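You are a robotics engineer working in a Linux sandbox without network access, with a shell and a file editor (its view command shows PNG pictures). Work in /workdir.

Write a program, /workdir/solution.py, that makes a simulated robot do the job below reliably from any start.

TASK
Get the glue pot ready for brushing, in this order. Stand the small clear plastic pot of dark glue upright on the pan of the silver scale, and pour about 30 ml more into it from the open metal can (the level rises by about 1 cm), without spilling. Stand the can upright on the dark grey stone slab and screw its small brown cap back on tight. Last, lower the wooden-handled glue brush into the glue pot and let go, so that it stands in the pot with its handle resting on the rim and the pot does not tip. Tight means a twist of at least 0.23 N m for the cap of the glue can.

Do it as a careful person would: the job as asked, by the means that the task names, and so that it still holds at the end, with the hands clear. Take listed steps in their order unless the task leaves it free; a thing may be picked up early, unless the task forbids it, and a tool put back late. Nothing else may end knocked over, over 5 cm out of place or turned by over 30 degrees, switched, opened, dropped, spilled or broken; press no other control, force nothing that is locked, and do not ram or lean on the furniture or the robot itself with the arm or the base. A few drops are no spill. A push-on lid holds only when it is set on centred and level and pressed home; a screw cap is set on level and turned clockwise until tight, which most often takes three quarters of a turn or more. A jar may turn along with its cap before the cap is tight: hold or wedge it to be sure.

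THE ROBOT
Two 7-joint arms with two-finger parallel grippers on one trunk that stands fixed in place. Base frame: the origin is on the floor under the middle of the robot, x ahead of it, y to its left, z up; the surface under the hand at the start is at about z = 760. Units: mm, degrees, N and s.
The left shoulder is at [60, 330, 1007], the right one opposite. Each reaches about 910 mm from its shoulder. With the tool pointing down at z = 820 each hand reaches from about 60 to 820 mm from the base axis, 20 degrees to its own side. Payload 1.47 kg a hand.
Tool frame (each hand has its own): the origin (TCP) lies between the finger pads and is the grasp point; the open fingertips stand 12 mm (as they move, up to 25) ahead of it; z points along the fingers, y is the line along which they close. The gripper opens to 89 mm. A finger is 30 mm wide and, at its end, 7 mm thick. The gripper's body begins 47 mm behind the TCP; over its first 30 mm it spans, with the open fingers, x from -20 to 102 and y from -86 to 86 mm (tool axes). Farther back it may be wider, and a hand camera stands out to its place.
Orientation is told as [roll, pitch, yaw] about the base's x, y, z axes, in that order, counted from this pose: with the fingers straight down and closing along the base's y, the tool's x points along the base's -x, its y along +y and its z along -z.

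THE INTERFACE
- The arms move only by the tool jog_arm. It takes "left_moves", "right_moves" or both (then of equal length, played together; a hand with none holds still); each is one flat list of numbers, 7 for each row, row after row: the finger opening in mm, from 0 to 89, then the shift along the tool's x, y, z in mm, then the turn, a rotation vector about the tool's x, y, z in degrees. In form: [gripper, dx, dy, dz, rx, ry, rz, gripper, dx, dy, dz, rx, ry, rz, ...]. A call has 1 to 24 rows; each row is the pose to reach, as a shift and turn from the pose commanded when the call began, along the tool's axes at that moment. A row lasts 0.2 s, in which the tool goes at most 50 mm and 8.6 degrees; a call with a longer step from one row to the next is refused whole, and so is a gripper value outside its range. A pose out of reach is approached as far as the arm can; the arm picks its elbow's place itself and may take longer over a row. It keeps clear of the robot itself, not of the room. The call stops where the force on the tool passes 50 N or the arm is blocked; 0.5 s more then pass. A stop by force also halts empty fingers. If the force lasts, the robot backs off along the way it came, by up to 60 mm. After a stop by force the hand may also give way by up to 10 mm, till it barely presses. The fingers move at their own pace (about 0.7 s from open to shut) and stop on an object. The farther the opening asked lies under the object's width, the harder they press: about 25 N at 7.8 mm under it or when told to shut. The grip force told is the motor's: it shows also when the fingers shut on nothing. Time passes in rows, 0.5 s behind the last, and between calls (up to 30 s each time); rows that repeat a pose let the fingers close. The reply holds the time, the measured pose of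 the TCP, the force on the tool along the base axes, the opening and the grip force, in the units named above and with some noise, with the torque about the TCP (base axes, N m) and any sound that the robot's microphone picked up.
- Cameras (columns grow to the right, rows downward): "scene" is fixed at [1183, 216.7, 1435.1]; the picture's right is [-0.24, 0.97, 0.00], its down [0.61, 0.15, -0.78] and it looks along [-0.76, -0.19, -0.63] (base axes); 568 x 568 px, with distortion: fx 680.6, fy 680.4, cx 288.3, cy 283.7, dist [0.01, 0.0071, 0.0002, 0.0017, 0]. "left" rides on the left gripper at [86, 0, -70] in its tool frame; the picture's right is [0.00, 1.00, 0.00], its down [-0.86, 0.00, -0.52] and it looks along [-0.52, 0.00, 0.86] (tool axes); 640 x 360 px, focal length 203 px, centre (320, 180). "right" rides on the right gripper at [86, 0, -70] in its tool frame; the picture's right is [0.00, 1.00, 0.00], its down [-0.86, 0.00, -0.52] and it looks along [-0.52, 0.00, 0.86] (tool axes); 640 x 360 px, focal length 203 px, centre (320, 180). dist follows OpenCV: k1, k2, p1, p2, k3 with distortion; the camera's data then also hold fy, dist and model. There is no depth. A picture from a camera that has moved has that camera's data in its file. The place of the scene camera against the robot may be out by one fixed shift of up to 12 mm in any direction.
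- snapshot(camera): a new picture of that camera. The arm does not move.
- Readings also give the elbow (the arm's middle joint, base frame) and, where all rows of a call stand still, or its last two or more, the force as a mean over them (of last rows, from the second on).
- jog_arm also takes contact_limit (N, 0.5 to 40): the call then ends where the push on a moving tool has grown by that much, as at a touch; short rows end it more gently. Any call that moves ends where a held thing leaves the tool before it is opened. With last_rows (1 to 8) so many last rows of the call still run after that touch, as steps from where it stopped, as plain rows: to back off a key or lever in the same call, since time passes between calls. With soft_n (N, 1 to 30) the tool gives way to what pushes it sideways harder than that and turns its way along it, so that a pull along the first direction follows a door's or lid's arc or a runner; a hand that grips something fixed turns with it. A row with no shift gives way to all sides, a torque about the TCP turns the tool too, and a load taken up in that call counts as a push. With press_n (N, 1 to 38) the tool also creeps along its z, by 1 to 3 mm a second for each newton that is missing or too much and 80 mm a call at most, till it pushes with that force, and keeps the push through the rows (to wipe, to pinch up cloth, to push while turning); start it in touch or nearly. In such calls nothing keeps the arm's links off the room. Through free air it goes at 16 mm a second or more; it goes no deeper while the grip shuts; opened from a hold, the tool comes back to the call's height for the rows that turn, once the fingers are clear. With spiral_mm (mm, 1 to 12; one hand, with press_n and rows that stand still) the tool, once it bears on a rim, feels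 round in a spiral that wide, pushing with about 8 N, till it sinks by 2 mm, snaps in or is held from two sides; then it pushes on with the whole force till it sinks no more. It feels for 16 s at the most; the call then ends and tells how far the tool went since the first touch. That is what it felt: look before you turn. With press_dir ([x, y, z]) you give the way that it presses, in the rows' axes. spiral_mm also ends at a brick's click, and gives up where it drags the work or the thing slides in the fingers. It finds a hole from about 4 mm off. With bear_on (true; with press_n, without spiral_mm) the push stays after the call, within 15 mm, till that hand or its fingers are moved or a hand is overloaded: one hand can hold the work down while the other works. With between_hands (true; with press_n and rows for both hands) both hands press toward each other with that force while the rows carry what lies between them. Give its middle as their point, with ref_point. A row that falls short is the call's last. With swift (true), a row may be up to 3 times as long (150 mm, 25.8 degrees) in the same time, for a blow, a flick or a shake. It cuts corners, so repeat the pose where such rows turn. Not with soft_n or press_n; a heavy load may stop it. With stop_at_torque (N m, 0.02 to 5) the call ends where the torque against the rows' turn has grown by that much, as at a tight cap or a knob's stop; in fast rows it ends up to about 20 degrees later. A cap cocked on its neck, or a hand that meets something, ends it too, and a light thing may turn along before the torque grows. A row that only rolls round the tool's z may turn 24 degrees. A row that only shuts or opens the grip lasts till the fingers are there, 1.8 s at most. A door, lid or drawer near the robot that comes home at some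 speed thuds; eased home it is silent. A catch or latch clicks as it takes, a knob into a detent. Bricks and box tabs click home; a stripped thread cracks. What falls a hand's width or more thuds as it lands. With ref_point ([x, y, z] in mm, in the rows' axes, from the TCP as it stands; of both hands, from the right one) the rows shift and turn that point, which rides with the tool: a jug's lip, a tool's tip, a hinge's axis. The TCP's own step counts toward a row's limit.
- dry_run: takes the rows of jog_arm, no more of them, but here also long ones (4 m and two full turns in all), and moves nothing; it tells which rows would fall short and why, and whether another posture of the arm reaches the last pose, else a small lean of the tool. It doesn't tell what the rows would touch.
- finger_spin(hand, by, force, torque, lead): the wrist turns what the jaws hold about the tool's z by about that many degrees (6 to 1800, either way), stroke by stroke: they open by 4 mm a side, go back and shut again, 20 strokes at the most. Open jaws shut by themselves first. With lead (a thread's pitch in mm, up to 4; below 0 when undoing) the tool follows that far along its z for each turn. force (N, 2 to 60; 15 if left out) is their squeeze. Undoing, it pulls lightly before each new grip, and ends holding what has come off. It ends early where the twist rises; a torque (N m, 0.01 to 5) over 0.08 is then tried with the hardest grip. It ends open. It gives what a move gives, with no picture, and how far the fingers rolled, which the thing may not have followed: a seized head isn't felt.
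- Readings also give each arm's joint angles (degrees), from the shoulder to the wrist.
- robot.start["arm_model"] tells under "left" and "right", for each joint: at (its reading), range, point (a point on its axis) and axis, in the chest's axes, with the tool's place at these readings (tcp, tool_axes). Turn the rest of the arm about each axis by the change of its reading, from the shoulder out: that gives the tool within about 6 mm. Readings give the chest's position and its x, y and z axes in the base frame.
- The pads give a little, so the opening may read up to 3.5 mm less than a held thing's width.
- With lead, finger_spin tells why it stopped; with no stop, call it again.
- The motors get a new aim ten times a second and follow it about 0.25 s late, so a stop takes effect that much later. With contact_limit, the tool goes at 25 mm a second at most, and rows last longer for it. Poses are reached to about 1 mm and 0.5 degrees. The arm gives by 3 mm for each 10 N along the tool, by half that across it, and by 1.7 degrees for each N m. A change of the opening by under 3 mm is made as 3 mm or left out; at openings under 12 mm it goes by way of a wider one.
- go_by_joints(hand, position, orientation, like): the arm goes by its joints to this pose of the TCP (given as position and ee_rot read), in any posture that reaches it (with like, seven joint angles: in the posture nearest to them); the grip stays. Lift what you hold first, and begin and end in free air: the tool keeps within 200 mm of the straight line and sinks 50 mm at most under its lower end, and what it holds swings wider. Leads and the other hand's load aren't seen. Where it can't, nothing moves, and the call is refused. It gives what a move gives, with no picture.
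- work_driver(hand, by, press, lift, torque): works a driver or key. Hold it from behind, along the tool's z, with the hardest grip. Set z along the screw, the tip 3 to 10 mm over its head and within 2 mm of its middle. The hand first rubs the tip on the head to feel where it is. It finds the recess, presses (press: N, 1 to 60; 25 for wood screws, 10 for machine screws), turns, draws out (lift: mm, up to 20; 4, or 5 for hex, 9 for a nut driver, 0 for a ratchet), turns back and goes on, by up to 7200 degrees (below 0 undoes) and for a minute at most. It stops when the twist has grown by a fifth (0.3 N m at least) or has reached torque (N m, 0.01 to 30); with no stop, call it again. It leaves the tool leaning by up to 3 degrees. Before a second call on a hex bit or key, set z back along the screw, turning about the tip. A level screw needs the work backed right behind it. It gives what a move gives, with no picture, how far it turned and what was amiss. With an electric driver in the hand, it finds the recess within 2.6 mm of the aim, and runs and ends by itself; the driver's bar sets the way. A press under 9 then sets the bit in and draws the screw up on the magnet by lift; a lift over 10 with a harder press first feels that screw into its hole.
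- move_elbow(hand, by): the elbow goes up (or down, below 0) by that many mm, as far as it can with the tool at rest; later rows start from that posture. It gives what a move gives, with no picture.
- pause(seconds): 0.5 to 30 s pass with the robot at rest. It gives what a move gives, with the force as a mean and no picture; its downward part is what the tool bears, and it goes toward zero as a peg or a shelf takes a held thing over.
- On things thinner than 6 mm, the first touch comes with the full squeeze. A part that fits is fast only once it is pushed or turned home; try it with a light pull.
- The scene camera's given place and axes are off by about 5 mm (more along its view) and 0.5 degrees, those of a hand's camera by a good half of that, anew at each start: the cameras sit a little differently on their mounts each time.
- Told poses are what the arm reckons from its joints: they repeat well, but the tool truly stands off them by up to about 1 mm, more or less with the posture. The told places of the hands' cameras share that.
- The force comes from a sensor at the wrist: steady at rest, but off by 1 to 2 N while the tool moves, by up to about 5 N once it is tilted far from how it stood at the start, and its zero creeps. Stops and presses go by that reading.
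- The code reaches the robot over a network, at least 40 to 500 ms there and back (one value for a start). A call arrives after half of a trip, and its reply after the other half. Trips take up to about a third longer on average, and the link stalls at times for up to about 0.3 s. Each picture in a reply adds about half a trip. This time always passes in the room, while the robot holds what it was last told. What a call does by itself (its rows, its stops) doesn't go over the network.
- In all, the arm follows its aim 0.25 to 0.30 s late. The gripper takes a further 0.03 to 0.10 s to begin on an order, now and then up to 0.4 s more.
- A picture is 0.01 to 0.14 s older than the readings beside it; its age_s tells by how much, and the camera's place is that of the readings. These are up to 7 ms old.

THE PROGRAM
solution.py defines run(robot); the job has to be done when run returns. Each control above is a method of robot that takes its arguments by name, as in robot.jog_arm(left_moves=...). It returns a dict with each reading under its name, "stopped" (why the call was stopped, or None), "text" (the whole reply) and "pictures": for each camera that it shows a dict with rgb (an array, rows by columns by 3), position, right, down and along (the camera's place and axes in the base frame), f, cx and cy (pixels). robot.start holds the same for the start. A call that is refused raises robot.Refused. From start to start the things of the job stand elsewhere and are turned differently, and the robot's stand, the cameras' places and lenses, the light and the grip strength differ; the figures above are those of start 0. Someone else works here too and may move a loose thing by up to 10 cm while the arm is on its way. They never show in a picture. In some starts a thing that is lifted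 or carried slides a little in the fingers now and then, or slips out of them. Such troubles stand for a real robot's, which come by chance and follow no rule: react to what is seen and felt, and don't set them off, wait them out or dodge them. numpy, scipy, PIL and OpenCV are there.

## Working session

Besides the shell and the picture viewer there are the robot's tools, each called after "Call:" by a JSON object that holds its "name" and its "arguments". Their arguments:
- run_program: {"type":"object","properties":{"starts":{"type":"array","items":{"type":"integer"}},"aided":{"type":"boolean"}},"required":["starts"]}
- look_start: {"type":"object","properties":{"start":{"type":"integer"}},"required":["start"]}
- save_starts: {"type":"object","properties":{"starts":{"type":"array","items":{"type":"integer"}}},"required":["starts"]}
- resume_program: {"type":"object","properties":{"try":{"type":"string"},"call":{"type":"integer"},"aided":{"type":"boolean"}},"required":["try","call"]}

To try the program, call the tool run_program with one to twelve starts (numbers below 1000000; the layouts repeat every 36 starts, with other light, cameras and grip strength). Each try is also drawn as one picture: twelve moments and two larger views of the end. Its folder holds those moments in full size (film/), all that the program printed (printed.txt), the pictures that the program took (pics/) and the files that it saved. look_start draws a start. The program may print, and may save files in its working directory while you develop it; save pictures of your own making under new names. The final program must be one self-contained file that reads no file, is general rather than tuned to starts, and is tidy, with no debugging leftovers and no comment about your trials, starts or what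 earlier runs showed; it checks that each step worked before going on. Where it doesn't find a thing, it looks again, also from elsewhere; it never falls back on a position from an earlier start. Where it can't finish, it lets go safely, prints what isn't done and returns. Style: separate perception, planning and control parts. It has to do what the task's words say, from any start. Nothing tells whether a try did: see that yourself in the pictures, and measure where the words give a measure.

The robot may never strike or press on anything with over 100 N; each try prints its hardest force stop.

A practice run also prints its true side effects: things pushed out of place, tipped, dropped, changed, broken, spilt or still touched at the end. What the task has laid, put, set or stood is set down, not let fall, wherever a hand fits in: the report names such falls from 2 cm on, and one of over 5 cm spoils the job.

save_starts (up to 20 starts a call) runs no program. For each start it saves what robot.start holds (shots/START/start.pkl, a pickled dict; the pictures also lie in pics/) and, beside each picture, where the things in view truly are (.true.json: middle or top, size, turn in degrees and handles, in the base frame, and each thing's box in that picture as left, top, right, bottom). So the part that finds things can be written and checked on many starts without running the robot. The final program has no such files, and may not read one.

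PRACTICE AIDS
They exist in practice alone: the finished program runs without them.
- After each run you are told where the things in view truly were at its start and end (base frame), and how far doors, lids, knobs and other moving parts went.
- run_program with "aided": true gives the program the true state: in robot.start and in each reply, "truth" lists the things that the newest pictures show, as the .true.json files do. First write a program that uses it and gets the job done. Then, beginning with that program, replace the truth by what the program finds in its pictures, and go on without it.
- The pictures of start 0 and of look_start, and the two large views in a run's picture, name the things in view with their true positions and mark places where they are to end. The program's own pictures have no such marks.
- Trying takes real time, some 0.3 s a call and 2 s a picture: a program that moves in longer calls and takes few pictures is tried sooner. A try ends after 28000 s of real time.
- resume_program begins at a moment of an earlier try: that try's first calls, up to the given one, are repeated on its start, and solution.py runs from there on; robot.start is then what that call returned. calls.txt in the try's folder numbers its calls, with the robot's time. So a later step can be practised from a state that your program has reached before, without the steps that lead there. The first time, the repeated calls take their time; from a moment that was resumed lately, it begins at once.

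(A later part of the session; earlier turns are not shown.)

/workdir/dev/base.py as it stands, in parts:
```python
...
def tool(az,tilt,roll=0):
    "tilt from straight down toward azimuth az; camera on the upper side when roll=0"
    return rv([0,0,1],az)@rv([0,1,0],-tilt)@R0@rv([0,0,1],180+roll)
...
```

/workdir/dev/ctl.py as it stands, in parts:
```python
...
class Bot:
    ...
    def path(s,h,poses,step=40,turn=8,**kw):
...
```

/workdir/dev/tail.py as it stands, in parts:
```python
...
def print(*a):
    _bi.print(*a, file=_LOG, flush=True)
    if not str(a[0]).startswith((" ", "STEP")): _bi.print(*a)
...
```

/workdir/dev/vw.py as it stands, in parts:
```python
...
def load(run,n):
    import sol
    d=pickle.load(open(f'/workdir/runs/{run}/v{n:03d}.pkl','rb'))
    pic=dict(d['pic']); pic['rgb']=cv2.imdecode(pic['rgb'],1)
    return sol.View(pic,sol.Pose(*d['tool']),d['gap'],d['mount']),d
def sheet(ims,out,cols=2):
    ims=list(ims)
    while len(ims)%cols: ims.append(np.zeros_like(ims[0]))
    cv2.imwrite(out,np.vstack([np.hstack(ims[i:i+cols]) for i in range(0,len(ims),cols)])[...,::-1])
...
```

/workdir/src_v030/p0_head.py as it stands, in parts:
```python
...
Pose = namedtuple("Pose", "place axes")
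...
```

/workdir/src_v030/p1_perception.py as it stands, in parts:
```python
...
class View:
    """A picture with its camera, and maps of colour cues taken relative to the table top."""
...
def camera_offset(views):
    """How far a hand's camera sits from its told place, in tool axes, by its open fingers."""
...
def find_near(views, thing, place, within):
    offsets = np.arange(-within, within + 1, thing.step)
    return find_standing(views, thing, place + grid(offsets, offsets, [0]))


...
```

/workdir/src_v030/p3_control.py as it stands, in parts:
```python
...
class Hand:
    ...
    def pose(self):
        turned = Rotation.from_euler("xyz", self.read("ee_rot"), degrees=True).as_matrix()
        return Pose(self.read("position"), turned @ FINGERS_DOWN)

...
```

```bash
cd /workdir; cat src/p2_planning.py
```

```text
# ======================================================================================
# Planning
# ======================================================================================

FREE_HEIGHT = TABLE + 290  # a tool up here is over everything on the table
WRIST_BEHIND_TCP, WRIST_REACH = 247.0, 660.0
TRIALS = 1500
RANDOM = np.random.default_rng(0)

LOOKOUTS = {  # a free hand rests at its first one
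    "left": [Pose(vector(480, 250, 1160), tool_axes(0, 8, 180)),
             Pose(vector(600, 140, 1150), tool_axes(-20, 28, 180)),
             Pose(vector(500, 60, 1150), tool_axes(-15, 15, 180)),
             Pose(vector(370, 100, 1120), tool_axes(0, -5, 180))],
    "right": [Pose(vector(390, -370, 1140), tool_axes(25, 5, 180)),
              Pose(vector(610, -180, 1150), tool_axes(30, 28, 180)),
              Pose(vector(520, -260, 1130), tool_axes(10, 12, 180)),
              Pose(vector(370, -200, 1120), tool_axes(0, -5, 180))],
}
ASIDE = Pose(vector(380, 420, 1140), tool_axes(0, 8, 180))  # leaves the pot to the right hand
SCALE_GATES = [(-150, 2, 0), (-25, -125, 0)]  # where the pot still just clears the scale's edge
OPEN, NARROW = 89.0, 14.0


def grasp(offset, tilt, roll=0.0):
    """How a thing sits in a tool that has taken it at an offset from its origin."""
    return seen_from(Pose(vector(*offset), tool_axes(0, tilt, roll)), Pose(np.zeros(3), np.eye(3)))


Hold = namedtuple("Hold", "in_tool opening width stand_offs freedom")
"""A way to hold a thing. The stand-offs, each back and up, lead to it."""

POT_HOLD = Hold(grasp((0, 0, 38), 0, 180), OPEN, 67.5, [(0, 150), (0, 70), (0, 50)],
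                Freedom((0, 0, 0), [(0, 0), (0, 0), (-32, 4), (0, 0)]))
CAN_HOLD = Hold(grasp((-5, 0, 80), 75), OPEN, 84.5, [(90, 70), (50, 22), (50, 0)],
                Freedom((0, 0, 0), [(-8, 8), (-1, 1), (-64, 8), (0, 0)]))
CAN_BRACE = Hold(grasp((-7, 0, 55), 82), OPEN, 84.5, [(110, 110), (60, 55), (60, 0)], None)
CAP_HOLD = Hold(grasp((-4.5, 0, 30.5), 42), 55.0, 36.5, [(0, 110), (0, 45), (0, 33)], None)
TIPPING_HOLDS = {  # the cap sits at the fingers' very corner, so that it can be set down turned
    CAP: Hold(grasp((-9, 0, 27), 60), 55.0, 36.5, [(-20, 110), (-20, 45), (0, 33)], None),
    CAP_ON_SIDE: Hold(grasp((-18, 0, 27), 60), 55.0, 36.5, [(-25, 110), (-25, 55), (0, 40)], None),
}
BRUSH_GRIP = (78, 0, 26.5)
BRUSH_HOLD = Hold(grasp(BRUSH_GRIP, 0), 27.0, 11.5, [(0, 130), (0, 55), (0, 34)],
                  Freedom((78, 0, BRUSH_RADIUS), [(-24, 24), (0, 0), (0, 0), (-40, 40)]))
STROKE, THREAD_PITCH = 50.0, 3.0  # one stroke turns the cap this far
BRUSH_LEAN = 39.0  # at which the handle just meets the rim
BRUSH_RELEASE = 40.0  # an opening in which the handle can settle

Reach = namedtuple("Reach", "arm joints other_arm")
"""An arm, how it stands, and the balls that cover the other one."""
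Route = namedtuple("Route", "pick way postures room")
"""The chosen alternative: its index, by name its poses and the joints at them, its least room."""
Pour = namedtuple("Pour", "azimuth postures")
"""Where the fingers point while pouring, and the postures that the arm goes through."""


class Setback(Exception):
    """A step went wrong in a way that another go may put right."""


class Arm:
    """The kinematics and bulk of one arm, for many postures at a time."""

    def __init__(self, model, chest):
        self.zero = np.array(model["at"])
        self.low, self.high = np.array(model["range"]).T
        self.points = point_of(chest, model["point"])
        self.shoulder = self.points[0]
        axes = rotate(chest.axes, model["axis"])
        self.axes = axes / np.linalg.norm(axes, axis=1, keepdims=True)
        self.crosses = np.array([np.cross(np.eye(3), axis) for axis in self.axes])
        tool = Rotation.from_matrix(np.transpose(model["tool_axes"])).as_matrix()
        self.tool = composed(chest, Pose(np.array(model["tcp"]), tool))

    def bearing(self, place):
        return azimuth_of(place - self.shoulder)

    def raised(self, pose):
        """A tool pose lifted to free air, and drawn in as far as the arm's length asks."""
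        place = at_height(pose.place, np.maximum(pose.place[..., 2], FREE_HEIGHT))
        wrist = place - WRIST_BEHIND_TCP * pose.axes[..., 2] - self.shoulder
        excess = spacing(wrist, 0) - np.sqrt(np.maximum(WRIST_REACH ** 2 - wrist[..., 2] ** 2, 0))
        return Pose(place - heading(azimuth_of(wrist)) * np.maximum(excess, 0)[..., None], pose.axes)

    def forward(self, joints):
        """The tool's poses, and each joint's point and axis."""
        angles = np.radians(joints - self.zero).T[..., None, None]
        axes, shift = np.broadcast_to(np.eye(3), (len(joints), 3, 3)), 0.0
        points, directions = [], []
        for point, axis, cross, angle in zip(self.points, self.axes, self.crosses, angles):
            points.append(axes @ point + shift)
            directions.append(axes @ axis)
            axes = axes @ (np.eye(3) + np.sin(angle) * cross + (1 - np.cos(angle)) * (cross @ cross))
            shift = points[-1] - axes @ point
        return composed(Pose(shift, axes), self.tool), np.stack(points, 1), np.stack(directions, 1)

    def solve(self, goal, joints, rounds):
        """Joints that reach the goal poses with least motion, and by how much they miss."""
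        for remaining in range(rounds, -1, -1):
            tool, points, directions = self.forward(joints)
            twist = Rotation.from_matrix(goal.axes @ inverse(tool.axes)).as_rotvec()
            error = np.hstack([goal.place - tool.place, 200 * twist])
            if not remaining:
                return joints, np.linalg.norm(error, axis=1)
            rates = np.dstack([np.cross(directions, tool.place[:, None] - points), 200 * directions])
            damped = inverse(rates) @ rates + 100 * np.eye(6)
            change = np.degrees(rates @ np.linalg.solve(damped, error[..., None]))[..., 0]
            change *= np.minimum(1, 25 / (np.abs(change).max(1, keepdims=True) + 1e-9))
            joints = np.clip(joints + change, self.low, self.high)

    def balls(self, joints, gap):
        """Centres and radii of balls that cover the hand and the forearm; the elbow comes last."""
        half, share = gap / 2, gap / 89
        pairs = [(x, half + 4, 18 - 12 * share ** 3, 7) for x in (-8, 8)]
        pairs += [(0, half + 9, -25, 16), (0, 42 + 34 * share, -45 - 25 * share ** 2, 13),
                  (0, 27, -72, 27), (0, 20, -105, 33)]
        hand = np.array([(x, side * y, z, radius) for x, y, z, radius in pairs for side in (-1, 1)]
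                        + [(-42, 0, -102, 23), (93, 0, -87, 21), (0, 0, -140, 46), (0, 0, -185, 45)])
        tool, points, directions = self.forward(joints)
        elbow, wrist = points[:, 3], points[:, 4]
        forearm = directions[:, 4] * ((elbow - wrist) * directions[:, 4]).sum(1, keepdims=True)
        links = [wrist + side * 35 * directions[:, 5] for side in (-1, 1)]
        links += [wrist + part * forearm for part in (0.25, 0.5, 0.75)] + [elbow]
        centres = np.hstack([tool.place[:, None] + hand[:, :3] @ inverse(tool.axes), np.stack(links, 1)])
        return centres, np.r_[hand[:, 3], 48, 48, 52, 52, 52, 85]


def beside(points, obstacle):
    """Level distance from an obstacle's side; below 0 within it."""
    out = np.abs((points - obstacle.top.place) @ obstacle.top.axes[:, :2]) - obstacle.half
    return np.linalg.norm(np.maximum(out, 0), axis=-1) + np.minimum(out.max(-1), 0) - obstacle.radius


def roominess(centres, radii, obstacles, other_arm):
    """How much room each posture leaves; the slim parts of the hand need less than the links."""
    bulky = radii >= 45
    room = np.where(bulky, centres[..., 2] - TABLE, np.inf)
    for obstacle in obstacles:
        aside, above = beside(centres, obstacle), centres[..., 2] - obstacle.top.place[2]
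        outside = np.hypot(np.maximum(aside, 0), np.maximum(above, 0))
        room = np.minimum(room, outside + np.minimum(np.maximum(aside, above), 0))
    others, other_radii = other_arm
    apart = (centres ** 2).sum(-1)[..., None] + (others ** 2).sum(-1) - 2 * centres @ others.T
    room = np.minimum(room, (np.sqrt(np.abs(apart)) - other_radii).min(-1) - 20) - radii
    return np.where(bulky, room, 10 + 2 * room).min(-1)


def best_route(reach, way, obstacles, cost=0.0, gap=OPEN, regroup=True):
    """Picks, among alternative ways, the one that the arm can follow with most room to spare.

    With regroup the arm goes to the first pose by its joints, in any posture; else it jogs there.
    """
    arm = reach.arm
    way = {name: Pose(np.broadcast_to(place, (TRIALS, 3)), np.broadcast_to(axes, (TRIALS, 3, 3)))
           for name, (place, axes) in way.items()}

    def ease(postures):
        centres, radii = arm.balls(postures, gap)
        margin = np.minimum(postures - arm.low, arm.high - postures).min(1)
        sagging = np.maximum(arm.shoulder[2] + 15 - centres[:, -1, 2], 0)
        outward = centres[:, -1, 1] * np.sign(arm.shoulder[1])  # an elbow on its own side is out of the way
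        room = roominess(centres, radii, obstacles, reach.other_arm)
        return np.min([room, 2 * margin, 10 + 0.2 * outward], 0).clip(None, 50) - sagging

    def by_joints(goal, postures):
        blend = RANDOM.uniform(0, 1.5, (TRIALS, 1)).clip(0, 1)
        seeds = postures + blend * (0.9 * RANDOM.uniform(arm.low, arm.high, (TRIALS, 7)) - postures)
        reached, miss = arm.solve(goal, seeds, 30)
        eases = [ease(postures + share * (reached - postures)) for share in np.linspace(0.2, 1, 7)]
        begin, halfway = (arm.forward(each)[0].place for each in (postures, (postures + reached) / 2))
        swing = np.linalg.norm(halfway - (begin + goal.place) / 2, axis=1)
        travel = 0.03 * np.abs(reached - postures).max(1) + 20 * ramp(swing, 150, 250)
        return reached, np.min(eases, 0) - travel - 100 * np.maximum(miss - 1, 0)

    def by_jogging(goal, postures):
        begin = arm.forward(postures)[0]
        shift = goal.place - begin.place
        twist = turn_between(begin.axes, goal.axes)
        lengths = np.maximum(np.linalg.norm(shift, axis=1) / 45, np.linalg.norm(twist, axis=1) / 10)
        steps, eases = int(np.median(lengths)) + 1, []
        for share in np.arange(1, steps + 1) / steps:
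            before, between = postures, Pose(begin.place + share * shift, begin.axes @ turn(twist, share))
            postures, miss = arm.solve(between, before, 3)
            jerk = np.maximum(np.abs(postures - before).max(1) - 12, 0)
            eases.append(ease(postures) - 2 * jerk - 100 * np.maximum(miss - 1, 0))
        return postures, np.min(eases, 0)

    alive, postures, trail = np.arange(TRIALS), np.tile(reach.joints, (TRIALS, 1)), {}
    worst, total = np.full(TRIALS, np.inf), np.zeros(TRIALS)
    for legs, (name, goal) in enumerate(way.items(), 1):
        travel = by_joints if regroup and legs == 1 else by_jogging
        postures, eased = travel(Pose(goal.place[alive], goal.axes[alive]), postures)
        trail[name] = dict(zip(alive, postures))
        worst[alive], total[alive] = np.minimum(worst[alive], eased), total[alive] + eased
        keep = np.argsort((cost - worst - total / legs)[alive])[:max(3 * len(alive) // 4, 300)]
        alive, postures = alive[keep], postures[keep]
    pick = alive[0]
    if worst[pick] < -14:
        raise Setback("no way for the arm with room enough")
    return Route(pick, {name: Pose(pose.place[pick], pose.axes[pick]) for name, pose in way.items()},
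                 {name: trail[name][pick] for name in way}, worst[pick])


def spread(low, high):
    return RANDOM.uniform(low, high, TRIALS)


def low_heights(place):
    """Heights at which to carry a small thing from a place; most of them just clear the slab."""
    return max(SLAB_TOP + 15, place[2] + 20) + 220 * spread(0, 1) ** 5


def passing_height(bench, thing, radius, *places):
    """The height for a thing's foot, just over whatever lies near its way through these places."""
    path = np.linspace(places[:-1], places[1:], 30)
    return 16 + max(obstacle.top.place[2] for obstacle in bench.obstacles(thing)
                    if beside(path, obstacle).min() < radius + 18)


def backed(tool, by, up=0.0):
    """A tool pose drawn back level, against the way its fingers point, and lifted."""
    return shifted(tool, up * UP - by * heading(azimuth_of(tool.axes[..., 2])))


def viewpoints(target, azimuth, elevation, distance, swivel):
    """Tool poses, camera toward the arm's side, that show a target from a direction."""
    toward = -(heading(azimuth) * np.cos(np.radians(elevation))[:, None]
               + UP * np.sin(np.radians(elevation))[:, None])
    facing = azimuth + 180 + swivel
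    ahead = np.degrees(np.arctan2((toward * heading(facing)).sum(1), -toward[:, 2]))
    axes = tool_axes(facing, ahead - 20, 180)
    return Pose(target - toward * distance[:, None] - axes @ CAMERA_IN_TOOL, axes)


def withdrawn(tool):
    return shifted(tool, -70 * tool.axes[..., 2])


def taking_way(arm, thing, hold):
    """From free air by two places to look from, and one to go straight in from, to the grasp."""
    take = carrying(thing, hold.in_tool)
    far, near, poised = (backed(take, *stand_off) for stand_off in hold.stand_offs)
    return {"enter": arm.raised(far), "far": far, "near": near, "poised": poised, "take": take}


def leaving_way(arm, tool):
    return {"clear": withdrawn(tool), "leave": arm.raised(withdrawn(tool))}


def plan_rest(reach, bench, lookout):
    return best_route(reach, {"enter": lookout}, bench.obstacles())


def plan_pot(reach, bench):
    """From above; then a low carry, onto the scale by a gate that leads past the tare button."""
    pot, spot = bench[POT].place, point_of(bench.pan, [-10, -10, 0])
    gates = point_of(bench[SCALE], SCALE_GATES)
    heights = np.array([passing_height(bench, POT, POT_RADIUS, pot, gate, spot) for gate in gates])
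    gate, height = gates[np.argmin(spacing(gates, pot) + 20 * heights)], heights.min()
    taking, setting = spread(-40, 130), spread(-20, 60)
    way = taking_way(reach.arm, upright(pot, taking), POT_HOLD)
    put = carrying(upright(spot, setting), POT_HOLD.in_tool)
    way |= {"lift": shifted(way["take"], (height - pot[2]) * UP),
            "gate": carrying(upright(at_height(gate, height), setting), POT_HOLD.in_tool),
            "over": shifted(put, (height - spot[2]) * UP), "put": put}
    return best_route(reach, way | leaving_way(reach.arm, put), bench.obstacles(POT),
                      0.1 * np.abs(taking) + 0.1 * np.abs(setting))


def pouring(pot, azimuth, tilt):
    """The can's pose, tipped to the left of an azimuth, with its lip over the pot."""
    height = np.interp(tilt, [0, 30, 45, 60, 75, 90, 110], [160, 140, 112, 84, 58, 36, 30])
    aside = np.interp(tilt, [0, 30, 45, 60], [90, 45, 22, 10])
    lip = pot + (POT_HEIGHT + height) * UP + aside * heading(azimuth - 90)
    axes = turn(heading(azimuth), -tilt) @ turn(UP, azimuth)
    return Pose(lip - rotate(axes, [0, NECK_RADIUS, CAN_HEIGHT]), axes)


def can_spot(bench, left, right):
    """The place on the slab nearest to its middle that both arms reach with ease."""
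    room = SLAB_HALF[0] - CAN_RADIUS - 10
    offsets = grid(np.linspace(-room, room, 25), np.linspace(-room, room, 25), [SLAB_TOP - TABLE])
    places = point_of(bench[SLAB], offsets)
    stretch = (np.maximum(spacing(places, left.shoulder) - 760, 0) ** 2
               + np.maximum(spacing(places, right.shoulder) - 785, 0) ** 2)
    return places[np.argmin(stretch + 0.05 * spacing(offsets, 0) ** 2)]


def setting_way(arm, spot, height, in_tool):
    put = carrying(upright(spot, arm.bearing(spot) + spread(-35, -5)), in_tool)
    return {"over": shifted(put, (height - spot[2]) * UP), "put": put} | leaving_way(arm, put)


def plan_can(reach, bench, spot):
    """From the side, in a posture that lasts through pouring and setting down."""
    arm, can, pot = reach.arm, bench[CAN].place, bench[POT].place
    azimuth = arm.bearing(pot) + spread(-32, -12)
    tipping = [pouring(pot, azimuth, tilt) for tilt in (0, 45, 80, 110, 45, 0)]
    beside_pot = tipping[0].place.mean(0)
    height = passing_height(bench, CAN, CAN_RADIUS, can, beside_pot, spot, can)
    way = taking_way(arm, upright(can, arm.bearing(can) + spread(-42, -10)), CAN_HOLD)
    way["lift"] = shifted(way["take"], (height - can[2]) * UP)
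    by_pot = dict(enumerate(carrying(pose, CAN_HOLD.in_tool) for pose in tipping))
    by_pot = {"beside": shifted(by_pot[0], (height - beside_pot[2]) * UP)} | by_pot
    way |= by_pot | setting_way(arm, spot, height, CAN_HOLD.in_tool)
    route = best_route(reach, way, bench.obstacles(CAN))
    return route, Pour(azimuth[route.pick], [route.postures[name] for name in by_pot])


def plan_setting(reach, bench, spot, height, in_tool):
    way = setting_way(reach.arm, spot, height, in_tool)
    return best_route(reach, way, bench.obstacles(CAN), regroup=False)


def plan_reading(reach, bench):
    """A view of the display from the left, under the pouring hand."""
    side = azimuth_of(bench[SCALE].axes[:, 0]) + spread(95, 135)
    distance, swivel = spread(235, 290), spread(-10, 75)
    look = viewpoints(point_of(bench[SCALE], DISPLAY_MIDDLE), side, spread(38, 47), distance, swivel)
    way = {"enter": reach.arm.raised(backed(look, 40)), "look": look}
    return best_route(reach, way, bench.obstacles(CAN), 0.1 * distance, gap=NARROW)


def cap_hold(arm, can):
    """Fingers at a slant, so that the camera looks down on cap and mouth; flatter for a far can."""
    far = ramp(spacing(can, arm.shoulder), 800, 860)
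    return CAP_HOLD._replace(in_tool=grasp((-4.5 - 4 * far, 0, 30.5 - far), 42 + 8 * far))


def turning_way(arm, can, hold):
    seat = can + CAP_SEAT * UP
    cap = upright(seat, arm.bearing(seat) + STROKE / 2 + spread(-15, 15))
    begin = carrying(cap, hold.in_tool)
    end = carrying(Pose(seat, cap.axes @ turn(UP, -STROKE)), hold.in_tool)
    return {"begin": begin, "end": end, "again": begin, "last": end} | leaving_way(arm, end)


def capping_way(arm, can, hold):
    """Up beside the can, in over its mouth and through the strokes."""
    way = turning_way(arm, can, hold)
    hover = backed(way["begin"], 50, 42)
    rise = shifted(hover, -spread(90, 170)[:, None] * heading(arm.bearing(can) - spread(0, 50)))
    return {"rise": rise, "hover": hover} | way


def plan_cap(reach, bench, hold):
    """The cap is carried low to where it waits while the other hand takes hold of the can."""
    arm, cap, can = reach.arm, bench[CAP].place, bench[CAN].place
    way = taking_way(arm, upright(cap, arm.bearing(cap) + spread(-25, 35)), hold)
    height = low_heights(cap)
    spot = can - spread(200, 300)[:, None] * heading(arm.bearing(can) - spread(0, 30))
    waiting = upright(at_height(spot, height), arm.bearing(spot) + spread(-10, 25))
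    way["lift"] = shifted(way["take"], (height - cap[2])[:, None] * UP)
    way |= {"wait": carrying(waiting, hold.in_tool)} | capping_way(arm, can, hold)
    return best_route(reach, way, bench.obstacles(), 0.3 * height, hold.opening)


def plan_inspection(reach, bench):
    cap = bench[CAP].place
    way = taking_way(reach.arm, upright(cap, reach.arm.bearing(cap) + spread(-60, 60)), CAP_HOLD)
    return best_route(reach, {name: way[name] for name in ("enter", "far")}, bench.obstacles())


def plan_tipping(reach, bench, lie):
    """A quarter turn of the cap, away from the robot; it is set down on a clear spot close by."""
    arm, cap, obstacles = reach.arm, bench[CAP], bench.obstacles()
    if lie is CAP:
        cap = upright(cap.place, arm.bearing(cap.place) + spread(-70, 70))
    spot = vector(spread(420, 560), spread(-190, 80), TABLE)
    cramped = np.maximum(60 - np.min([beside(spot, obstacle) for obstacle in obstacles], 0), 0)
    way = taking_way(arm, cap, TIPPING_HOLDS[lie])
    height = low_heights(cap.place) + 30
    facing = np.clip(arm.bearing(spot) + spread(-30, 30), -60, 60)
    put = Pose(spot + 28.5 * UP, tool_axes(facing, -30))
    way |= {"lift": Pose(at_height(way["take"].place, height), way["take"].axes),
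            "over": Pose(at_height(spot, height), put.axes), "put": put}
    cost = 0.1 * spacing(spot, cap.place) + 0.3 * height + 3 * cramped
    return best_route(reach, way | leaving_way(arm, put), obstacles, cost, CAP_HOLD.opening)


def plan_capping(reach, bench, hold):
    way = capping_way(reach.arm, bench[CAN].place, hold)
    return best_route(reach, way, bench.obstacles(), gap=hold.opening, regroup=False)


def plan_retightening(reach, bench, hold):
    way = turning_way(reach.arm, bench[CAN].place, hold)
    way = taking_way(reach.arm, composed(way["begin"], hold.in_tool), hold) | way
    return best_route(reach, way, bench.obstacles(), gap=hold.opening)


def plan_brace(reach, bench):
    """The other hand's hold on the can, as low as the slab allows."""
    foot, lower = bench[CAN].place, spread(-10, 18).clip(0)
    can = upright(foot - lower[:, None] * UP, reach.arm.bearing(foot) + spread(-30, 40))
    return best_route(reach, taking_way(reach.arm, can, CAN_BRACE), bench.obstacles(CAN), -lower)


def brush_pose(tip, facing, tilt, roll):
    """The brush with its tip at a place, as a tool with that azimuth, tilt and roll would hold it."""
    axes = tool_axes(facing, tilt, roll) @ BRUSH_HOLD.in_tool.axes
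    return Pose(tip - rotate(axes, BRUSH_TIP), axes)


def dipping_way(arm, pot, in_tool):
    """The brush goes in leaning, till its tip is at the far wall and its handle at the rim."""
    facing, tilt = arm.bearing(pot) + spread(-25, 25), spread(65, 90)
    roll = np.degrees(np.arccos(np.cos(np.radians(BRUSH_LEAN)) / np.sin(np.radians(tilt))))
    roll *= RANDOM.choice([-1, 1], TRIALS)
    leaning = heading(azimuth_of(tool_axes(facing, tilt, roll)[..., 0]))
    tips = {"above": pot + 115 * UP, "rim": pot + 78 * UP, "put": pot + 8 * UP - 22 * leaning}
    way = {name: carrying(brush_pose(tip, facing, tilt, roll), in_tool) for name, tip in tips.items()}
    return way | leaving_way(arm, way["put"])


def off_walls(brush, obstacles):
    """Where the fingers aim for the brush: within their play, away from what is close beside it."""
    right, left = (min(beside(point_of(brush, (BRUSH_GRIP[0], aside, 0)), obstacle) for obstacle in obstacles)
                   for aside in (-25, 25))
    return shifted(brush, 4 * (ramp(right, 14, 6) - ramp(left, 14, 6)) * brush.axes[:, 1])


def plan_brush(reach, bench):
    """From above; then the brush is carried low, past the near side of the can, and up to the pot."""
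    arm, brush, pot = reach.arm, bench[BRUSH], bench[POT].place
    way = taking_way(arm, off_walls(brush, bench.obstacles(BRUSH)), BRUSH_HOLD)
    height, facing = low_heights(brush.place), arm.bearing(pot) + spread(-15, 15)
    passing = at_height(bench[CAN].place - spread(150, 220)[:, None] * heading(0), height + BRUSH_GRIP[2])
    nearby = brush_pose(pot + (POT_HEIGHT + 60) * UP - 100 * heading(facing), facing, 60, 0)
    way |= {"lift": shifted(way["take"], (height - brush.place[2])[:, None] * UP),
            "pass": Pose(passing, tool_axes(spread(-10, 20), 0)), "nearby": carrying(nearby, BRUSH_HOLD.in_tool)}
    way |= dipping_way(arm, pot, BRUSH_HOLD.in_tool)
    return best_route(reach, way, bench.obstacles(BRUSH), 0.3 * height, BRUSH_HOLD.opening)


def plan_dip(reach, bench, in_tool):
    way = dipping_way(reach.arm, bench[POT].place, in_tool)
    return best_route(reach, way, bench.obstacles(BRUSH), gap=BRUSH_RELEASE, regroup=False)


class Dosing:
    """Chooses short pours, each from what the one before it gave."""

    EMPTY_CAN = 200.0
    FLOW = 0.5  # ml in one row, for each degree of tilt past the brink
    DRAIN = 16.0  # ml that move the brink by one degree
    RAMP_ROWS = 1.5

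    def __init__(self, can_weight):
        millilitres = (can_weight / 0.00981 - self.EMPTY_CAN) / GLUE_DENSITY
        self.brink = min(self.brink_for(millilitres), 89) - 4
        self.flowing = False

    @staticmethod
    def brink_for(millilitres):
        """The tilt at which that much glue reaches the can's lip."""
        x, y, z = grid(np.arange(-42, 43, 3.0), np.arange(-42, 43, 3.0), np.arange(2.5, CAN_HEIGHT, 3)).T
        inside = np.hypot(x, y) < np.interp(z, [122, 150], [41.5, 15])
        tilts = np.radians(np.arange(110.0, 30.0, -1))
        heights = np.outer(np.cos(tilts), z[inside] - CAN_HEIGHT) - np.outer(np.sin(tilts), x[inside] - 15)
        return np.interp(millilitres, 0.027 * (heights < 0).sum(1), np.degrees(tilts))

    def next_pour(self, missing):
        """The tilt to go to and the number of rows to stay there."""
        portion = missing if self.flowing and missing < 12 else min(0.6 * missing, 13)
        head = np.clip(portion / (self.FLOW * (4 + self.RAMP_ROWS)), 1.8, 3.5)
        rows = np.clip(round(portion / (self.FLOW * head) - self.RAMP_ROWS), 1, 6 if self.flowing else 4)
        return self.brink + head, int(rows)

    def note(self, tilt, rows, gained):
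        self.brink = tilt - gained / (self.FLOW * (rows + self.RAMP_ROWS)) + gained / self.DRAIN
        self.flowing |= gained > 1
```

```bash
cd /workdir; ls runs/032_start31416/pics | grep png | tr '\n' ' '; cat runs/032_start31416/pics/132_right.json 2>/dev/null | head -50; cat dev/vw.py; cat dev/build.sh; ls dev
```

```text
000_left.png 000_right.png 000_scene.png 001_left.png 002_right.png 003_left.png 004_right.png 008_left.png 009_right.png 011_left.png 014_left.png 016_left.png 024_left.png 025_right.png 026_left.png 038_left.png 039_right.png 042_right.png 044_right.png 046_right.png 054_right.png 056_left.png 057_right.png 065_left.png 066_left.png 067_right.png 074_right.png 075_left.png 076_left.png 077_left.png 080_left.png 081_left.png 082_right.png 084_left.png 085_left.png 086_right.png 089_left.png 090_left.png 091_right.png 093_left.png 094_left.png 095_right.png 106_right.png 108_left.png 109_right.png 113_right.png 121_left.png 123_right.png 126_left.png 127_right.png 134_left.png 135_right.png 141_left.png 146_left.png 148_left.png 150_left.png 160_right.png 162_right.png 164_right.png 178_left.png 179_right.png 183_left.png 184_right.png 190_left.png 191_right.png 196_left.png 201_left.png 203_left.png 205_left.png 214_right.png 217_right.png 219_right.png 232_left.png 233_right.png 237_left.png 238_right.png 243_left.png 244_right.png 250_left.png 254_left.png 256_left.png 258_left.png 268_right.png 270_right.png 273_right.png 287_left.png 288_right.png 291_left.png 292_right.png 298_left.png 299_right.png 304_left.png 308_left.png 311_left.png 313_left.png 321_right.png 323_right.png 326_right.png 339_left.png 340_right.png 343_left.png 344_right.png 349_left.png 350_right.png 356_left.png 360_left.png 362_left.png 364_left.png 373_right.png 375_right.png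 377_right.png 390_left.png 391_right.png 394_left.png 395_right.png 400_left.png 404_left.png 406_left.png 408_left.png 417_right.png 419_right.png 421_right.png 434_left.png 435_right.png 438_left.png 439_right.png 444_left.png 445_right.png 451_left.png 455_left.png 457_left.png 459_left.png 469_right.png 471_right.png 473_right.png 486_left.png 487_right.png 490_left.png 491_right.png 497_left.png 498_right.png 503_left.png 507_left.png 509_left.png 511_left.png 520_right.png 522_right.png 524_right.png 536_left.png 537_right.png 540_left.png 541_right.png 547_left.png 548_right.png 553_left.png 557_left.png 559_left.png 561_left.png 571_right.png 573_right.png 575_right.png 581_left.png 582_left.png 606_left.png 607_right.png 610_left.png 611_right.png 614_left.png 615_right.png 619_left.png 620_right.png 625_left.png 629_left.png 631_left.png 633_left.png 641_right.png 643_right.png 645_right.png 652_left.png 653_left.png 694_left.png 695_right.png 698_left.png 699_right.png 705_right.png 707_right.png 709_right.png 717_right.png 718_left.png 719_right.png 722_right.png 730_left.png 732_left.png 733_right.png import sys,pickle,cv2,numpy as np
sys.path.insert(0,'/workdir/dev')
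def load(run,n):
    import sol
    d=pickle.load(open(f'/workdir/runs/{run}/v{n:03d}.pkl','rb'))
    pic=dict(d['pic']); pic['rgb']=cv2.imdecode(pic['rgb'],1)
    return sol.View(pic,sol.Pose(*d['tool']),d['gap'],d['mount']),d
def sheet(ims,out,cols=2):
    ims=list(ims)
    while len(ims)%cols: ims.append(np.zeros_like(ims[0]))
    cv2.imwrite(out,np.vstack([np.hstack(ims[i:i+cols]) for i in range(0,len(ims),cols)])[...,::-1])
if __name__=='__main__':
    run=sys.argv[1]
    ims=[]
    for n in sys.argv[2:]:
        d=pickle.load(open(f'/workdir/runs/{run}/v{int(n):03d}.pkl','rb')); im=cv2.imdecode(d['pic']['rgb'],1).copy()
        cv2.putText(im,n,(5,20),0,0.7,(255,0,255),2); ims.append(im)
    sheet(ims,'/tmp/s.png')
# usage: build.sh [skip|full|final]
cd /workdir/src; python - "$1" <<'PY'
import sys,glob
s="\n\n\n".join(open(f).read().strip("\n") for f in sorted(glob.glob("p*.py")))+"\n"
open("/workdir/dev/sol.py","w").write(s)
m=sys.argv[1]
if m in("skip","full"): open("/workdir/solution.py","w").write(s+f"\nSKIP_POUR = {m=='skip'}\n"+open("/workdir/dev/tail.py").read())
if m=="final": open("/workdir/solution.py","w").write(s)
PY
__pycache__
base.py
blk.py
brief.sh
build.sh
cl.py
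ctl.py
dc.py
dc3.py
dc4.py
disp.py
dt.py
ed.py
events.sh
final_030.py
fing.py
font.txt
glyphs.py
glyphs2.py
legs.py
level.py
lk.py
mock.py
mockall.sh
ocr.py
pc.py
plan0.py
search1.py
search2.py
search3.py
search4.py
search5.py
slides.py
sol.py
summ.py
t1.py
tail.py
tb.py
tb2.py
tp1.py
tp2.py
tp3.py
tp4.py
tp5.py
tp6.py
tp7.py
tp8.py
tq1.py
twist.py
vw.py
```

```bash
cd /workdir; cat > dev/pv.py <<'EOF'
import sys,json,cv2,numpy as np,glob
sys.path.insert(0,'/workdir/dev')
from vw import sheet
def loadpic(run,n):
    import sol
    f=glob.glob(f'/workdir/runs/{run}/pics/{n:03d}_*.png')[0]
    j=json.load(open(f[:-4]+'.json'))
    return cv2.imread(f)[...,::-1].copy(), j
if __name__=='__main__':
    run=sys.argv[1]; ims=[]
    for n in sys.argv[2:]:
        im,j=loadpic(run,int(n)); cv2.putText(im,n,(5,20),0,0.7,(255,0,255),2); ims.append(im)
    sheet(ims,'/tmp/s.png')
EOF
cat runs/032_start31416/pics/160_right.json; python dev/pv.py 032_start31416 160 162 164 571 573 575
```

```text
{"position": [660.6, -63.6, 1146.0], "right": [0.775, -0.632, -0.0009], "down": [-0.3989, -0.4881, -0.7763], "along": [0.4902, 0.602, -0.6304], "f": 203.1, "cx": 320.0, "cy": 180.0, "age_s": 0.093}
```

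View /tmp/s.png

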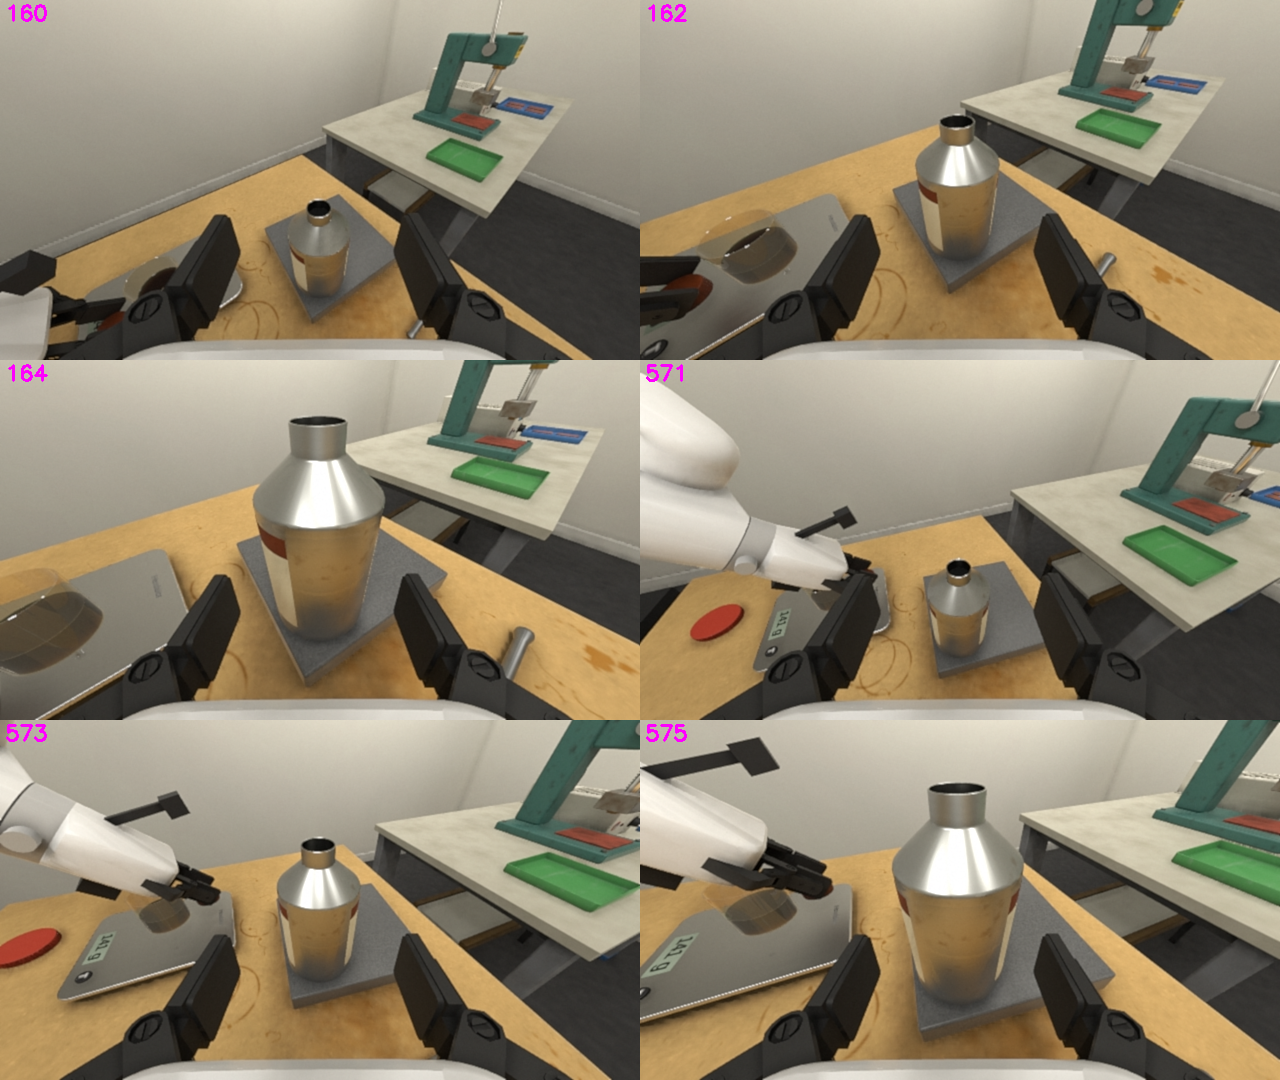

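```bash
cd /workdir; cat >> dev/pv.py <<'EOF'

def view(run,n,mount=None,gap=88.8):
    import sol
    from scipy.spatial.transform import Rotation
    im,j=loadpic(run,n)
    r,d,a=(np.array(j[k]) for k in('right','down','along'))
    s,c=np.sin(np.radians(31.2)),np.cos(np.radians(31.2))
    x=-c*d-s*a; z=-s*d+c*a
    axes=Rotation.from_matrix(np.stack([x,r,z],1)).as_matrix()
    place=np.array(j['position'])-axes@sol.CAMERA_IN_TOOL
    pic=dict(j); pic['rgb']=im
    return sol.View(pic,sol.Pose(place,axes),gap,sol.CAMERA_IN_TOOL if mount is None else mount)
def mounts(run):
    import sol
    return {s:sol.CAMERA_IN_TOOL+sol.camera_offset([view(run,n)]) for s,n in(('left',1),('right',2))}
def side(run,n):
    return glob.glob(f'/workdir/runs/{run}/pics/{n:03d}_*.png')[0].split('_')[-1][:-4]
EOF
python - <<'EOF'
import sys; sys.path.insert(0,'dev')
from pv import *; import sol
np.set_printoptions(precision=1,suppress=True)
run='032_start31416'; m=mounts(run); print(m)
V=lambda n:view(run,n,m[side(run,n)])
for a in [(126,127),(178,179),(232,233),(287,288),(339,340),(390,391),(434,435),(486,487),(536,537),(606,607),(694,695)]:
    s=sol.find_near([V(n) for n in a],sol.POT,np.array([555,225,778.]),60); print(a,s.pose.place,round(s.score,2))
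for a in [(160,162,164),(214,217,219),(268,270,273),(321,323,326),(373,375,377),(417,419,421),(469,471,473),(520,522,524),(571,573,575),(641,643,645)]:
    for n in a:
        v=V(n); s=sol.find_near([v],sol.CAN,np.array([770,73,790.]),48); l=np.array([770,73,956.])-v.place
        print(n,s.pose.place,round(s.score,2),'el %.0f'%np.degrees(np.arctan2(-l[2],np.hypot(*l[:2]))),'z %.0f'%v.tool.place[2],end=' | ')
    print()
EOF
```

```text
{'left': array([ 84.8,  -0.3, -70.5]), 'right': array([ 83.3,   1.6, -67.9])}
(126, 127) [556.9 209.6 778. ] 0.42
(178, 179) [560.1 210.3 778. ] 0.66
(232, 233) [559.8 209.8 778. ] 0.68
(287, 288) [560.1 227.3 778. ] 0.65
(339, 340) [559.5 227.5 778. ] 0.66
(390, 391) [560.  227.4 778. ] 0.67
(434, 435) [559.4 228.  778. ] 0.67
(486, 487) [557.8 240.4 778. ] 0.66
(536, 537) [557.8 240.6 778. ] 0.66
(606, 607) [556.8 246.  778. ] 0.65
(694, 695) [556.3 246.  778. ] 0.67
160 [771.7  72.3 790. ] 0.86 el 47 z 1051 | 162 [771.6  75.  790. ] 0.72 el 23 z 938 | 164 [769.8  72.7 790. ] 0.29 el 8 z 882 | 
214 [771.1  71.8 790. ] 0.85 el 47 z 1051 | 217 [771.9  75.6 790. ] 0.71 el 23 z 939 | 219 [771.2  76.1 790. ] 0.37 el 9 z 884 | 
268 [772.2  72.7 790. ] 0.85 el 47 z 1051 | 270 [772.6  76.4 790. ] 0.74 el 24 z 939 | 273 [772.7  76.8 790. ] 0.28 el 9 z 885 | 
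321 [772.2  72.8 790. ] 0.87 el 47 z 1052 | 323 [772.6  75.1 790. ] 0.69 el 23 z 939 | 326 [772.4  76.2 790. ] 0.32 el 9 z 883 | 
373 [772.   72.2 790. ] 0.87 el 47 z 1051 | 375 [771.7  74.1 790. ] 0.71 el 23 z 938 | 377 [773.   77.6 790. ] 0.37 el 9 z 884 | 
417 [771.9  72.1 790. ] 0.86 el 47 z 1051 | 419 [771.5  73.8 790. ] 0.78 el 24 z 941 | 421 [772.3  76.8 790. ] 0.37 el 10 z 886 | 
469 [772.2  73.9 790. ] 0.86 el 47 z 1051 | 471 [771.3  74.3 790. ] 0.78 el 24 z 941 | 473 [769.5  69.2 790. ] 0.45 el 11 z 887 | 
520 [771.6  73.6 790. ] 0.9 el 47 z 1051 | 522 [771.8  75.6 790. ] 0.7 el 23 z 938 | 524 [769.4  68.3 790. ] 0.27 el 9 z 883 | 
571 [771.7  72.1 790. ] 0.86 el 47 z 1051 | 573 [771.1  72.8 790. ] 0.77 el 24 z 941 | 575 [771.9  75.8 790. ] 0.46 el 11 z 886 | 
641 [771.   72.9 790. ] 0.86 el 47 z 1050 | 643 [771.5  76.5 790. ] 0.74 el 26 z 949 | 645 [770.5  75.7 790. ] 0.62 el 13 z 893 | 
```

```bash
cd /workdir; python dev/pv.py 032_start31416 268 270 469 471; cat dev/mock.py | head -80; cat dev/mockall.sh; cat dev/tail.py
```

```text
"""Kinematic stand-in for the simulator: checks planning and clearances on all layouts."""
import sys,pickle,json,glob,time; sys.path.insert(0,'/workdir/dev')
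import numpy as np; np.set_printoptions(precision=0,suppress=True,linewidth=220)
import sol; from sol import *
def truth(s):
    T={}
    for f in sorted(glob.glob(f'/workdir/shots/{s}/pics/*.true.json')):
        t=json.load(open(f)); t=t if isinstance(t,list) else t['things']
        for x in t: T[x['name']+('_top' if 'top' in x else '')]=x
    c=lambda k: np.array(T[k].get('centre') or T[k]['top'],float)[:2]
    P=lambda xy,yaw=0: upright(vector(*xy,TABLE),yaw)
    return {POT:P(c('glue pot')),CAN:P(c('refill can of glue')),CAP:P(c('cap of the glue can')),SLAB:P(c('granite slab_top'),T['granite slab_top']['yaw']),
            SCALE:P(c('glue scale pan_top')-[18,0]),BRUSH:P(c('glue brush')-[54,0])}
class Mock:
    class Refused(Exception): pass
    def __init__(s,n):
        s.start=pickle.load(open(f'/workdir/shots/{n}/start.pkl','rb')); s.W=truth(n); s.log={}; s.tag='start'; s.t=0; s.strokes=0
        s.H={h:Hand(None,h,dict(s.start),[]) for h in('left','right')}
        s.q={h:np.array(s.start[h+'_joint angles']) for h in s.H}; s.gap={h:89. for h in s.H}; s.width={h:0 for h in s.H}
        s.cmd={h:s.pose(h) for h in s.H}
    def pose(s,h): t=s.H[h].arm.forward(s.q[h][None])[0]; return Pose(t.place[0],t.axes[0])
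    def check(s,h):
        (a,ra),(b,rb)=(s.H[k].arm.balls(s.q[k][None],s.gap[k]) for k in('left','right'))
        d=(np.linalg.norm(a[0][:,None]-b[0],axis=-1)-ra[:,None]-rb).min()
        c,r=(a,ra) if h=='left' else (b,rb); arm=s.H[h].arm
        tab=(c[0,:,2]-r-TABLE)[r>=20].min(); mg=np.minimum(s.q[h]-arm.low,arm.high-s.q[h]).min()
        if d<8: print('  CLOSE',s.tag,sys._getframe(1).f_code.co_name,h,round(d),s.pose(h).place,s.q[h])
        e=s.log.setdefault(s.tag,[999,999,999]); e[:]=np.minimum(e,[d,tab,mg])
    def reply(s,stopped=None):
        o={'stopped':stopped}
        for h in s.H:
            p=s.pose(h); o|={h+'_position':p.place,h+'_ee_rot':Rotation.from_matrix(p.axes@FINGERS_DOWN).as_euler('xyz',degrees=True),h+'_finger_gap':s.gap[h],h+'_joint angles':s.q[h],h+'_mean force':[0,0,-4.25*(s.gap[h]<86)],h+'_ft_torque':[0,0,(0.3 if h=='right' else -0.3)*(s.strokes==6)]}
        return o
    def pause(s,seconds): s.t+=seconds; return s.reply()
    def go_by_joints(s,hand,position,orientation,like):
        g=Pose(np.array(position),Rotation.from_euler('xyz',orientation,degrees=True).as_matrix()@FINGERS_DOWN); q0=s.q[hand]
        q1=s.H[hand].arm.solve(g,np.array([like]),10)[0][0]
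        for f in np.linspace(0,1,20): s.q[hand]=q0+f*(q1-q0); s.check(hand)
        s.cmd[hand]=g; s.t+=1+np.abs(q1-q0).max()/30; return s.reply()
    def jog_arm(s,left_moves=None,right_moves=None,**opt):
        h='left' if left_moves else 'right'; rows=np.reshape(left_moves or right_moves,(-1,7)); c=s.cmd[h]
        st=np.diff(np.vstack([np.zeros(7),rows]),axis=0); assert len(rows)<=24 and np.linalg.norm(st[:,1:4],axis=1).max()<=50
        for r in rows:
            s.cmd[h]=composed(c,Pose(r[1:4],Rotation.from_rotvec(r[4:],degrees=True).as_matrix()))
            s.gap[h]=max(r[0],s.width[h]); s.q[h]=s.H[h].arm.solve(s.cmd[h],s.q[h][None],6)[0][0]; s.check(h)
        s.strokes+='stop_at_torque' in opt; s.t+=0.2*len(rows)+0.8
        return s.reply()
M=None
Hand.look=lambda s:None; Hand.calibrate_camera=lambda s:None; Hand.check_load=lambda s,*a:None; Job.confirm=lambda s,t:None
Job.refind=lambda s,thing,hand,known,tol:known
def _lower(s,pose,force,depth=10): s.play([carrying(pose,s.in_tool)],step=4); return 0.
Hand.lower_onto=_lower
_shut=Hand.shut_on
def shut(s,thing,hold,pose): M.width[s.side]=hold.width; _shut(s,thing,hold,pose)
Hand.shut_on=shut
_grip=Hand.grip
def grip(s,o):
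    if o>0 and M.strokes in(0,6): M.width[s.side]=0
    _grip(s,o)
Hand.grip=grip
def sight(s,thing,search):
    s.vantages,v=itertools.tee(s.vantages); next(v)
    if thing is CAN and M.tag=='top_up':
        list(v); [s.park(h,LOOKOUTS[h.side][0]) for h in s.hands]
    return s.bench[CAN] if thing is CAPPED_CAN else s.bench[POT]
Job.sight=sight
def find(s,thing): s.sight(thing,None) if s.bench.get(POT) else None; s.bench.setdefault(thing,M.W[thing])
Job.find=find
_G=[106]
def weigh(s): _G[0]+=6; return _G[0]
Job.weigh_pot=weigh
def dose(s,tipped,dosing):
    s.right.note_pose()
    for t in (80,95,108,100): s.right.play([carrying(tipped(t),s.right.in_tool)],step=15,spin=2.7)
    s.poured=DOSE
Job.dose=dose
sol.find_near=lambda views,thing,place,w: Sighting(upright(place,0),1.*(thing is CAP)); sol.shows_hollow=lambda *a:False
_ns=Job.next_step
def ns(s):
    r=_ns(s); M.tag=r.__name__ if r else 'end'; return r
cd /workdir; OMP_NUM_THREADS=1 python dev/mock.py "range(0,36,2)" > /tmp/m0.txt 2>&1 &
OMP_NUM_THREADS=1 python dev/mock.py "range(1,36,2)" > /tmp/m1.txt 2>&1; wait; cat /tmp/m0.txt /tmp/m1.txt | grep -v "^Done"


# ---------------- development tail (not part of the final program) ----------------
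import pickle as _pk, time as _tm, traceback as _tb
np.set_printoptions(precision=1, suppress=True, linewidth=220)
import builtins as _bi
_LOG = open("log.txt", "w")
def print(*a):
    _bi.print(*a, file=_LOG, flush=True)
    if not str(a[0]).startswith((" ", "STEP")): _bi.print(*a)
_T, _N, _t0 = {}, [0], _tm.time()
_NAMES = {"glue pot": "glue pot", "can": "refill can of glue", "capped can": "refill can of glue", "cap": "cap of the glue can",
          "brush": "glue brush", "brush handle": "glue brush", "slab": "granite slab_top", "scale": "glue scale pan_top"}
_MID = {"glue pot": (0, 0, 31), "can": (0, 0, 83), "capped can": (0, 0, 83), "cap": (0, 0, 7.5), "brush": (54, 0, 5.5), "brush handle": (54, 0, 5.5), "slab": (0, 0, 30), "scale": (18, 0, 18)}
def _note(o):
    t = o.get("truth") or []
    for x in (t if isinstance(t, list) else t.get("things", [])):
        _T[x["name"] + ("_top" if "top" in x else "")] = x
def _err(thing, pose):
    t = _T.get(_NAMES.get(thing.name))
    mid = point_of(pose, _MID.get(thing.name, (0, 0, 0)))
    return f"{thing.name} at {mid}" + ("" if t is None else f" err {mid - np.array(t.get('centre', t.get('top')))} true tilt {t.get('tilt')} yaw {t.get('yaw')}")
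def _wrap(owner, name, after):
    f = owner[name] if isinstance(owner, dict) else getattr(owner, name)
    def g(*a, **k):
        r = f(*a, **k); after(r, *a, **k); return r
    owner.__setitem__(name, g) if isinstance(owner, dict) else setattr(owner, name, g)
class _Spy:
    def __init__(s, robot): s.r, s.start, s.Refused, s.n = robot, robot.start, robot.Refused, 0; _note(robot.start)
    def __getattr__(s, name):
        def call(**k):
            o = getattr(s.r, name)(**k); s.n += 1; _note(o); s.last = o
            if name != "snapshot":
                h = k.get("hand") or ("right" if "right_moves" in k else "left")
                opt = {a: b for a, b in k.items() if a in ("contact_limit", "press_n", "stop_at_torque")}
                snd = [l for l in o["text"].splitlines() if "sound" in l or "microph" in l]
                print(f"  {s.n:3d} t{o['t']:.0f} {name[:3]} {h[0]} {np.array(o[h + '_position'])} q{np.round(o[h + '_joint angles']).astype(int)} F{np.array(o[h + '_contact_force'])} Tz {o['left_ft_torque'][2]},{o['right_ft_torque'][2]} gap {o[h + '_finger_gap']}/{o[h + '_gripper_force']} {opt or ''} {(o['stopped'] or '')[:110]} {snd or ''}")
            return o
        return call
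def _looked(v, hand):
    _N[0] = hand.robot.n
    pic = dict(v.picture); pic["rgb"] = cv2.imencode(".png", v.picture["rgb"])[1]
    _pk.dump(dict(pic=pic, tool=tuple(v.tool), gap=v.gap, mount=hand.mount, truth=dict(_T), side=hand.side), open(f"v{_N[0]:03d}.pkl", "wb"))
_wrap(Hand, "look", _looked)
_G = globals()
_wrap(_G, "shows_hollow", lambda r, *a: print("   HOLLOW", r))
_wrap(_G, "find_standing", lambda r, views, thing, places: thing is BUTTON or print(f"   v{_N[0]} n{len(views)} L{r.pose.place[2]:.0f} p{len(places)} {'side ' * (thing is CAP_ON_SIDE)}{_err(thing, r.pose)} az {azimuth_of(r.pose.axes[:, 0]):.0f} score {r.score:.2f}"))
_wrap(_G, "find_held", lambda r, view, thing, g, fr: print(f"   v{_N[0]} HELD {_err(thing, composed(view.tool, r.pose))} moved {rotate(inverse(g.axes), g.place) - rotate(inverse(r.pose.axes), r.pose.place)} pivot {turn_between(g.axes, r.pose.axes)} score {r.score:.2f}"))
_wrap(_G, "find_leaning", lambda r, views, *a: print(f"   v{_N[0]} LEAN {_err(HANDLE, r.pose)} score {r.score:.2f}"))
_wrap(_G, "best_route", lambda r, *a, **k: print(f"   route {list(r.way)[-1]} room {r.room:.0f} q{np.round(list(r.postures.values())[0]).astype(int)}"))
_wrap(_G, "read_grams", lambda r, *a: print(f"   v{_N[0]} DISPLAY {r} real {_tm.time() - _t0:.0f}"))
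_wrap(Job, "take_can", lambda r, *a: print("   WEIGHT", r[0], "az", r[2].azimuth, "brink", Dosing(r[0]).brink))
_wrap(Job, "next_step", lambda r, *a: print("STEP", r and r.__name__, f"real {_tm.time() - _t0:.0f}"))
_wrap(Dosing, "note", lambda r, s, *a: print("   POUR", a, "brink", s.brink))
if SKIP_POUR:
    def _dose(self, tipped, dosing):
        self.right.note_pose(); self.right.play([carrying(tipped(75), self.right.in_tool)], step=15, spin=3); self.right.check_load(35); self.weigh_pot(); self.poured = DOSE
    Job.dose = _dose
_run = run
def run(robot):
    if robot.start["t"] > 100:
        print("RESUMED; keys", [k for k in robot.start if "_" not in k or "arm" in k])
        _wrap(Job, "__init__", lambda r, s, *a: setattr(s, "poured", DOSE))
    try: _run(_Spy(robot))
    except Exception: print(_tb.format_exc()); raise
    print(f"real {_tm.time() - _t0:.0f}")
```

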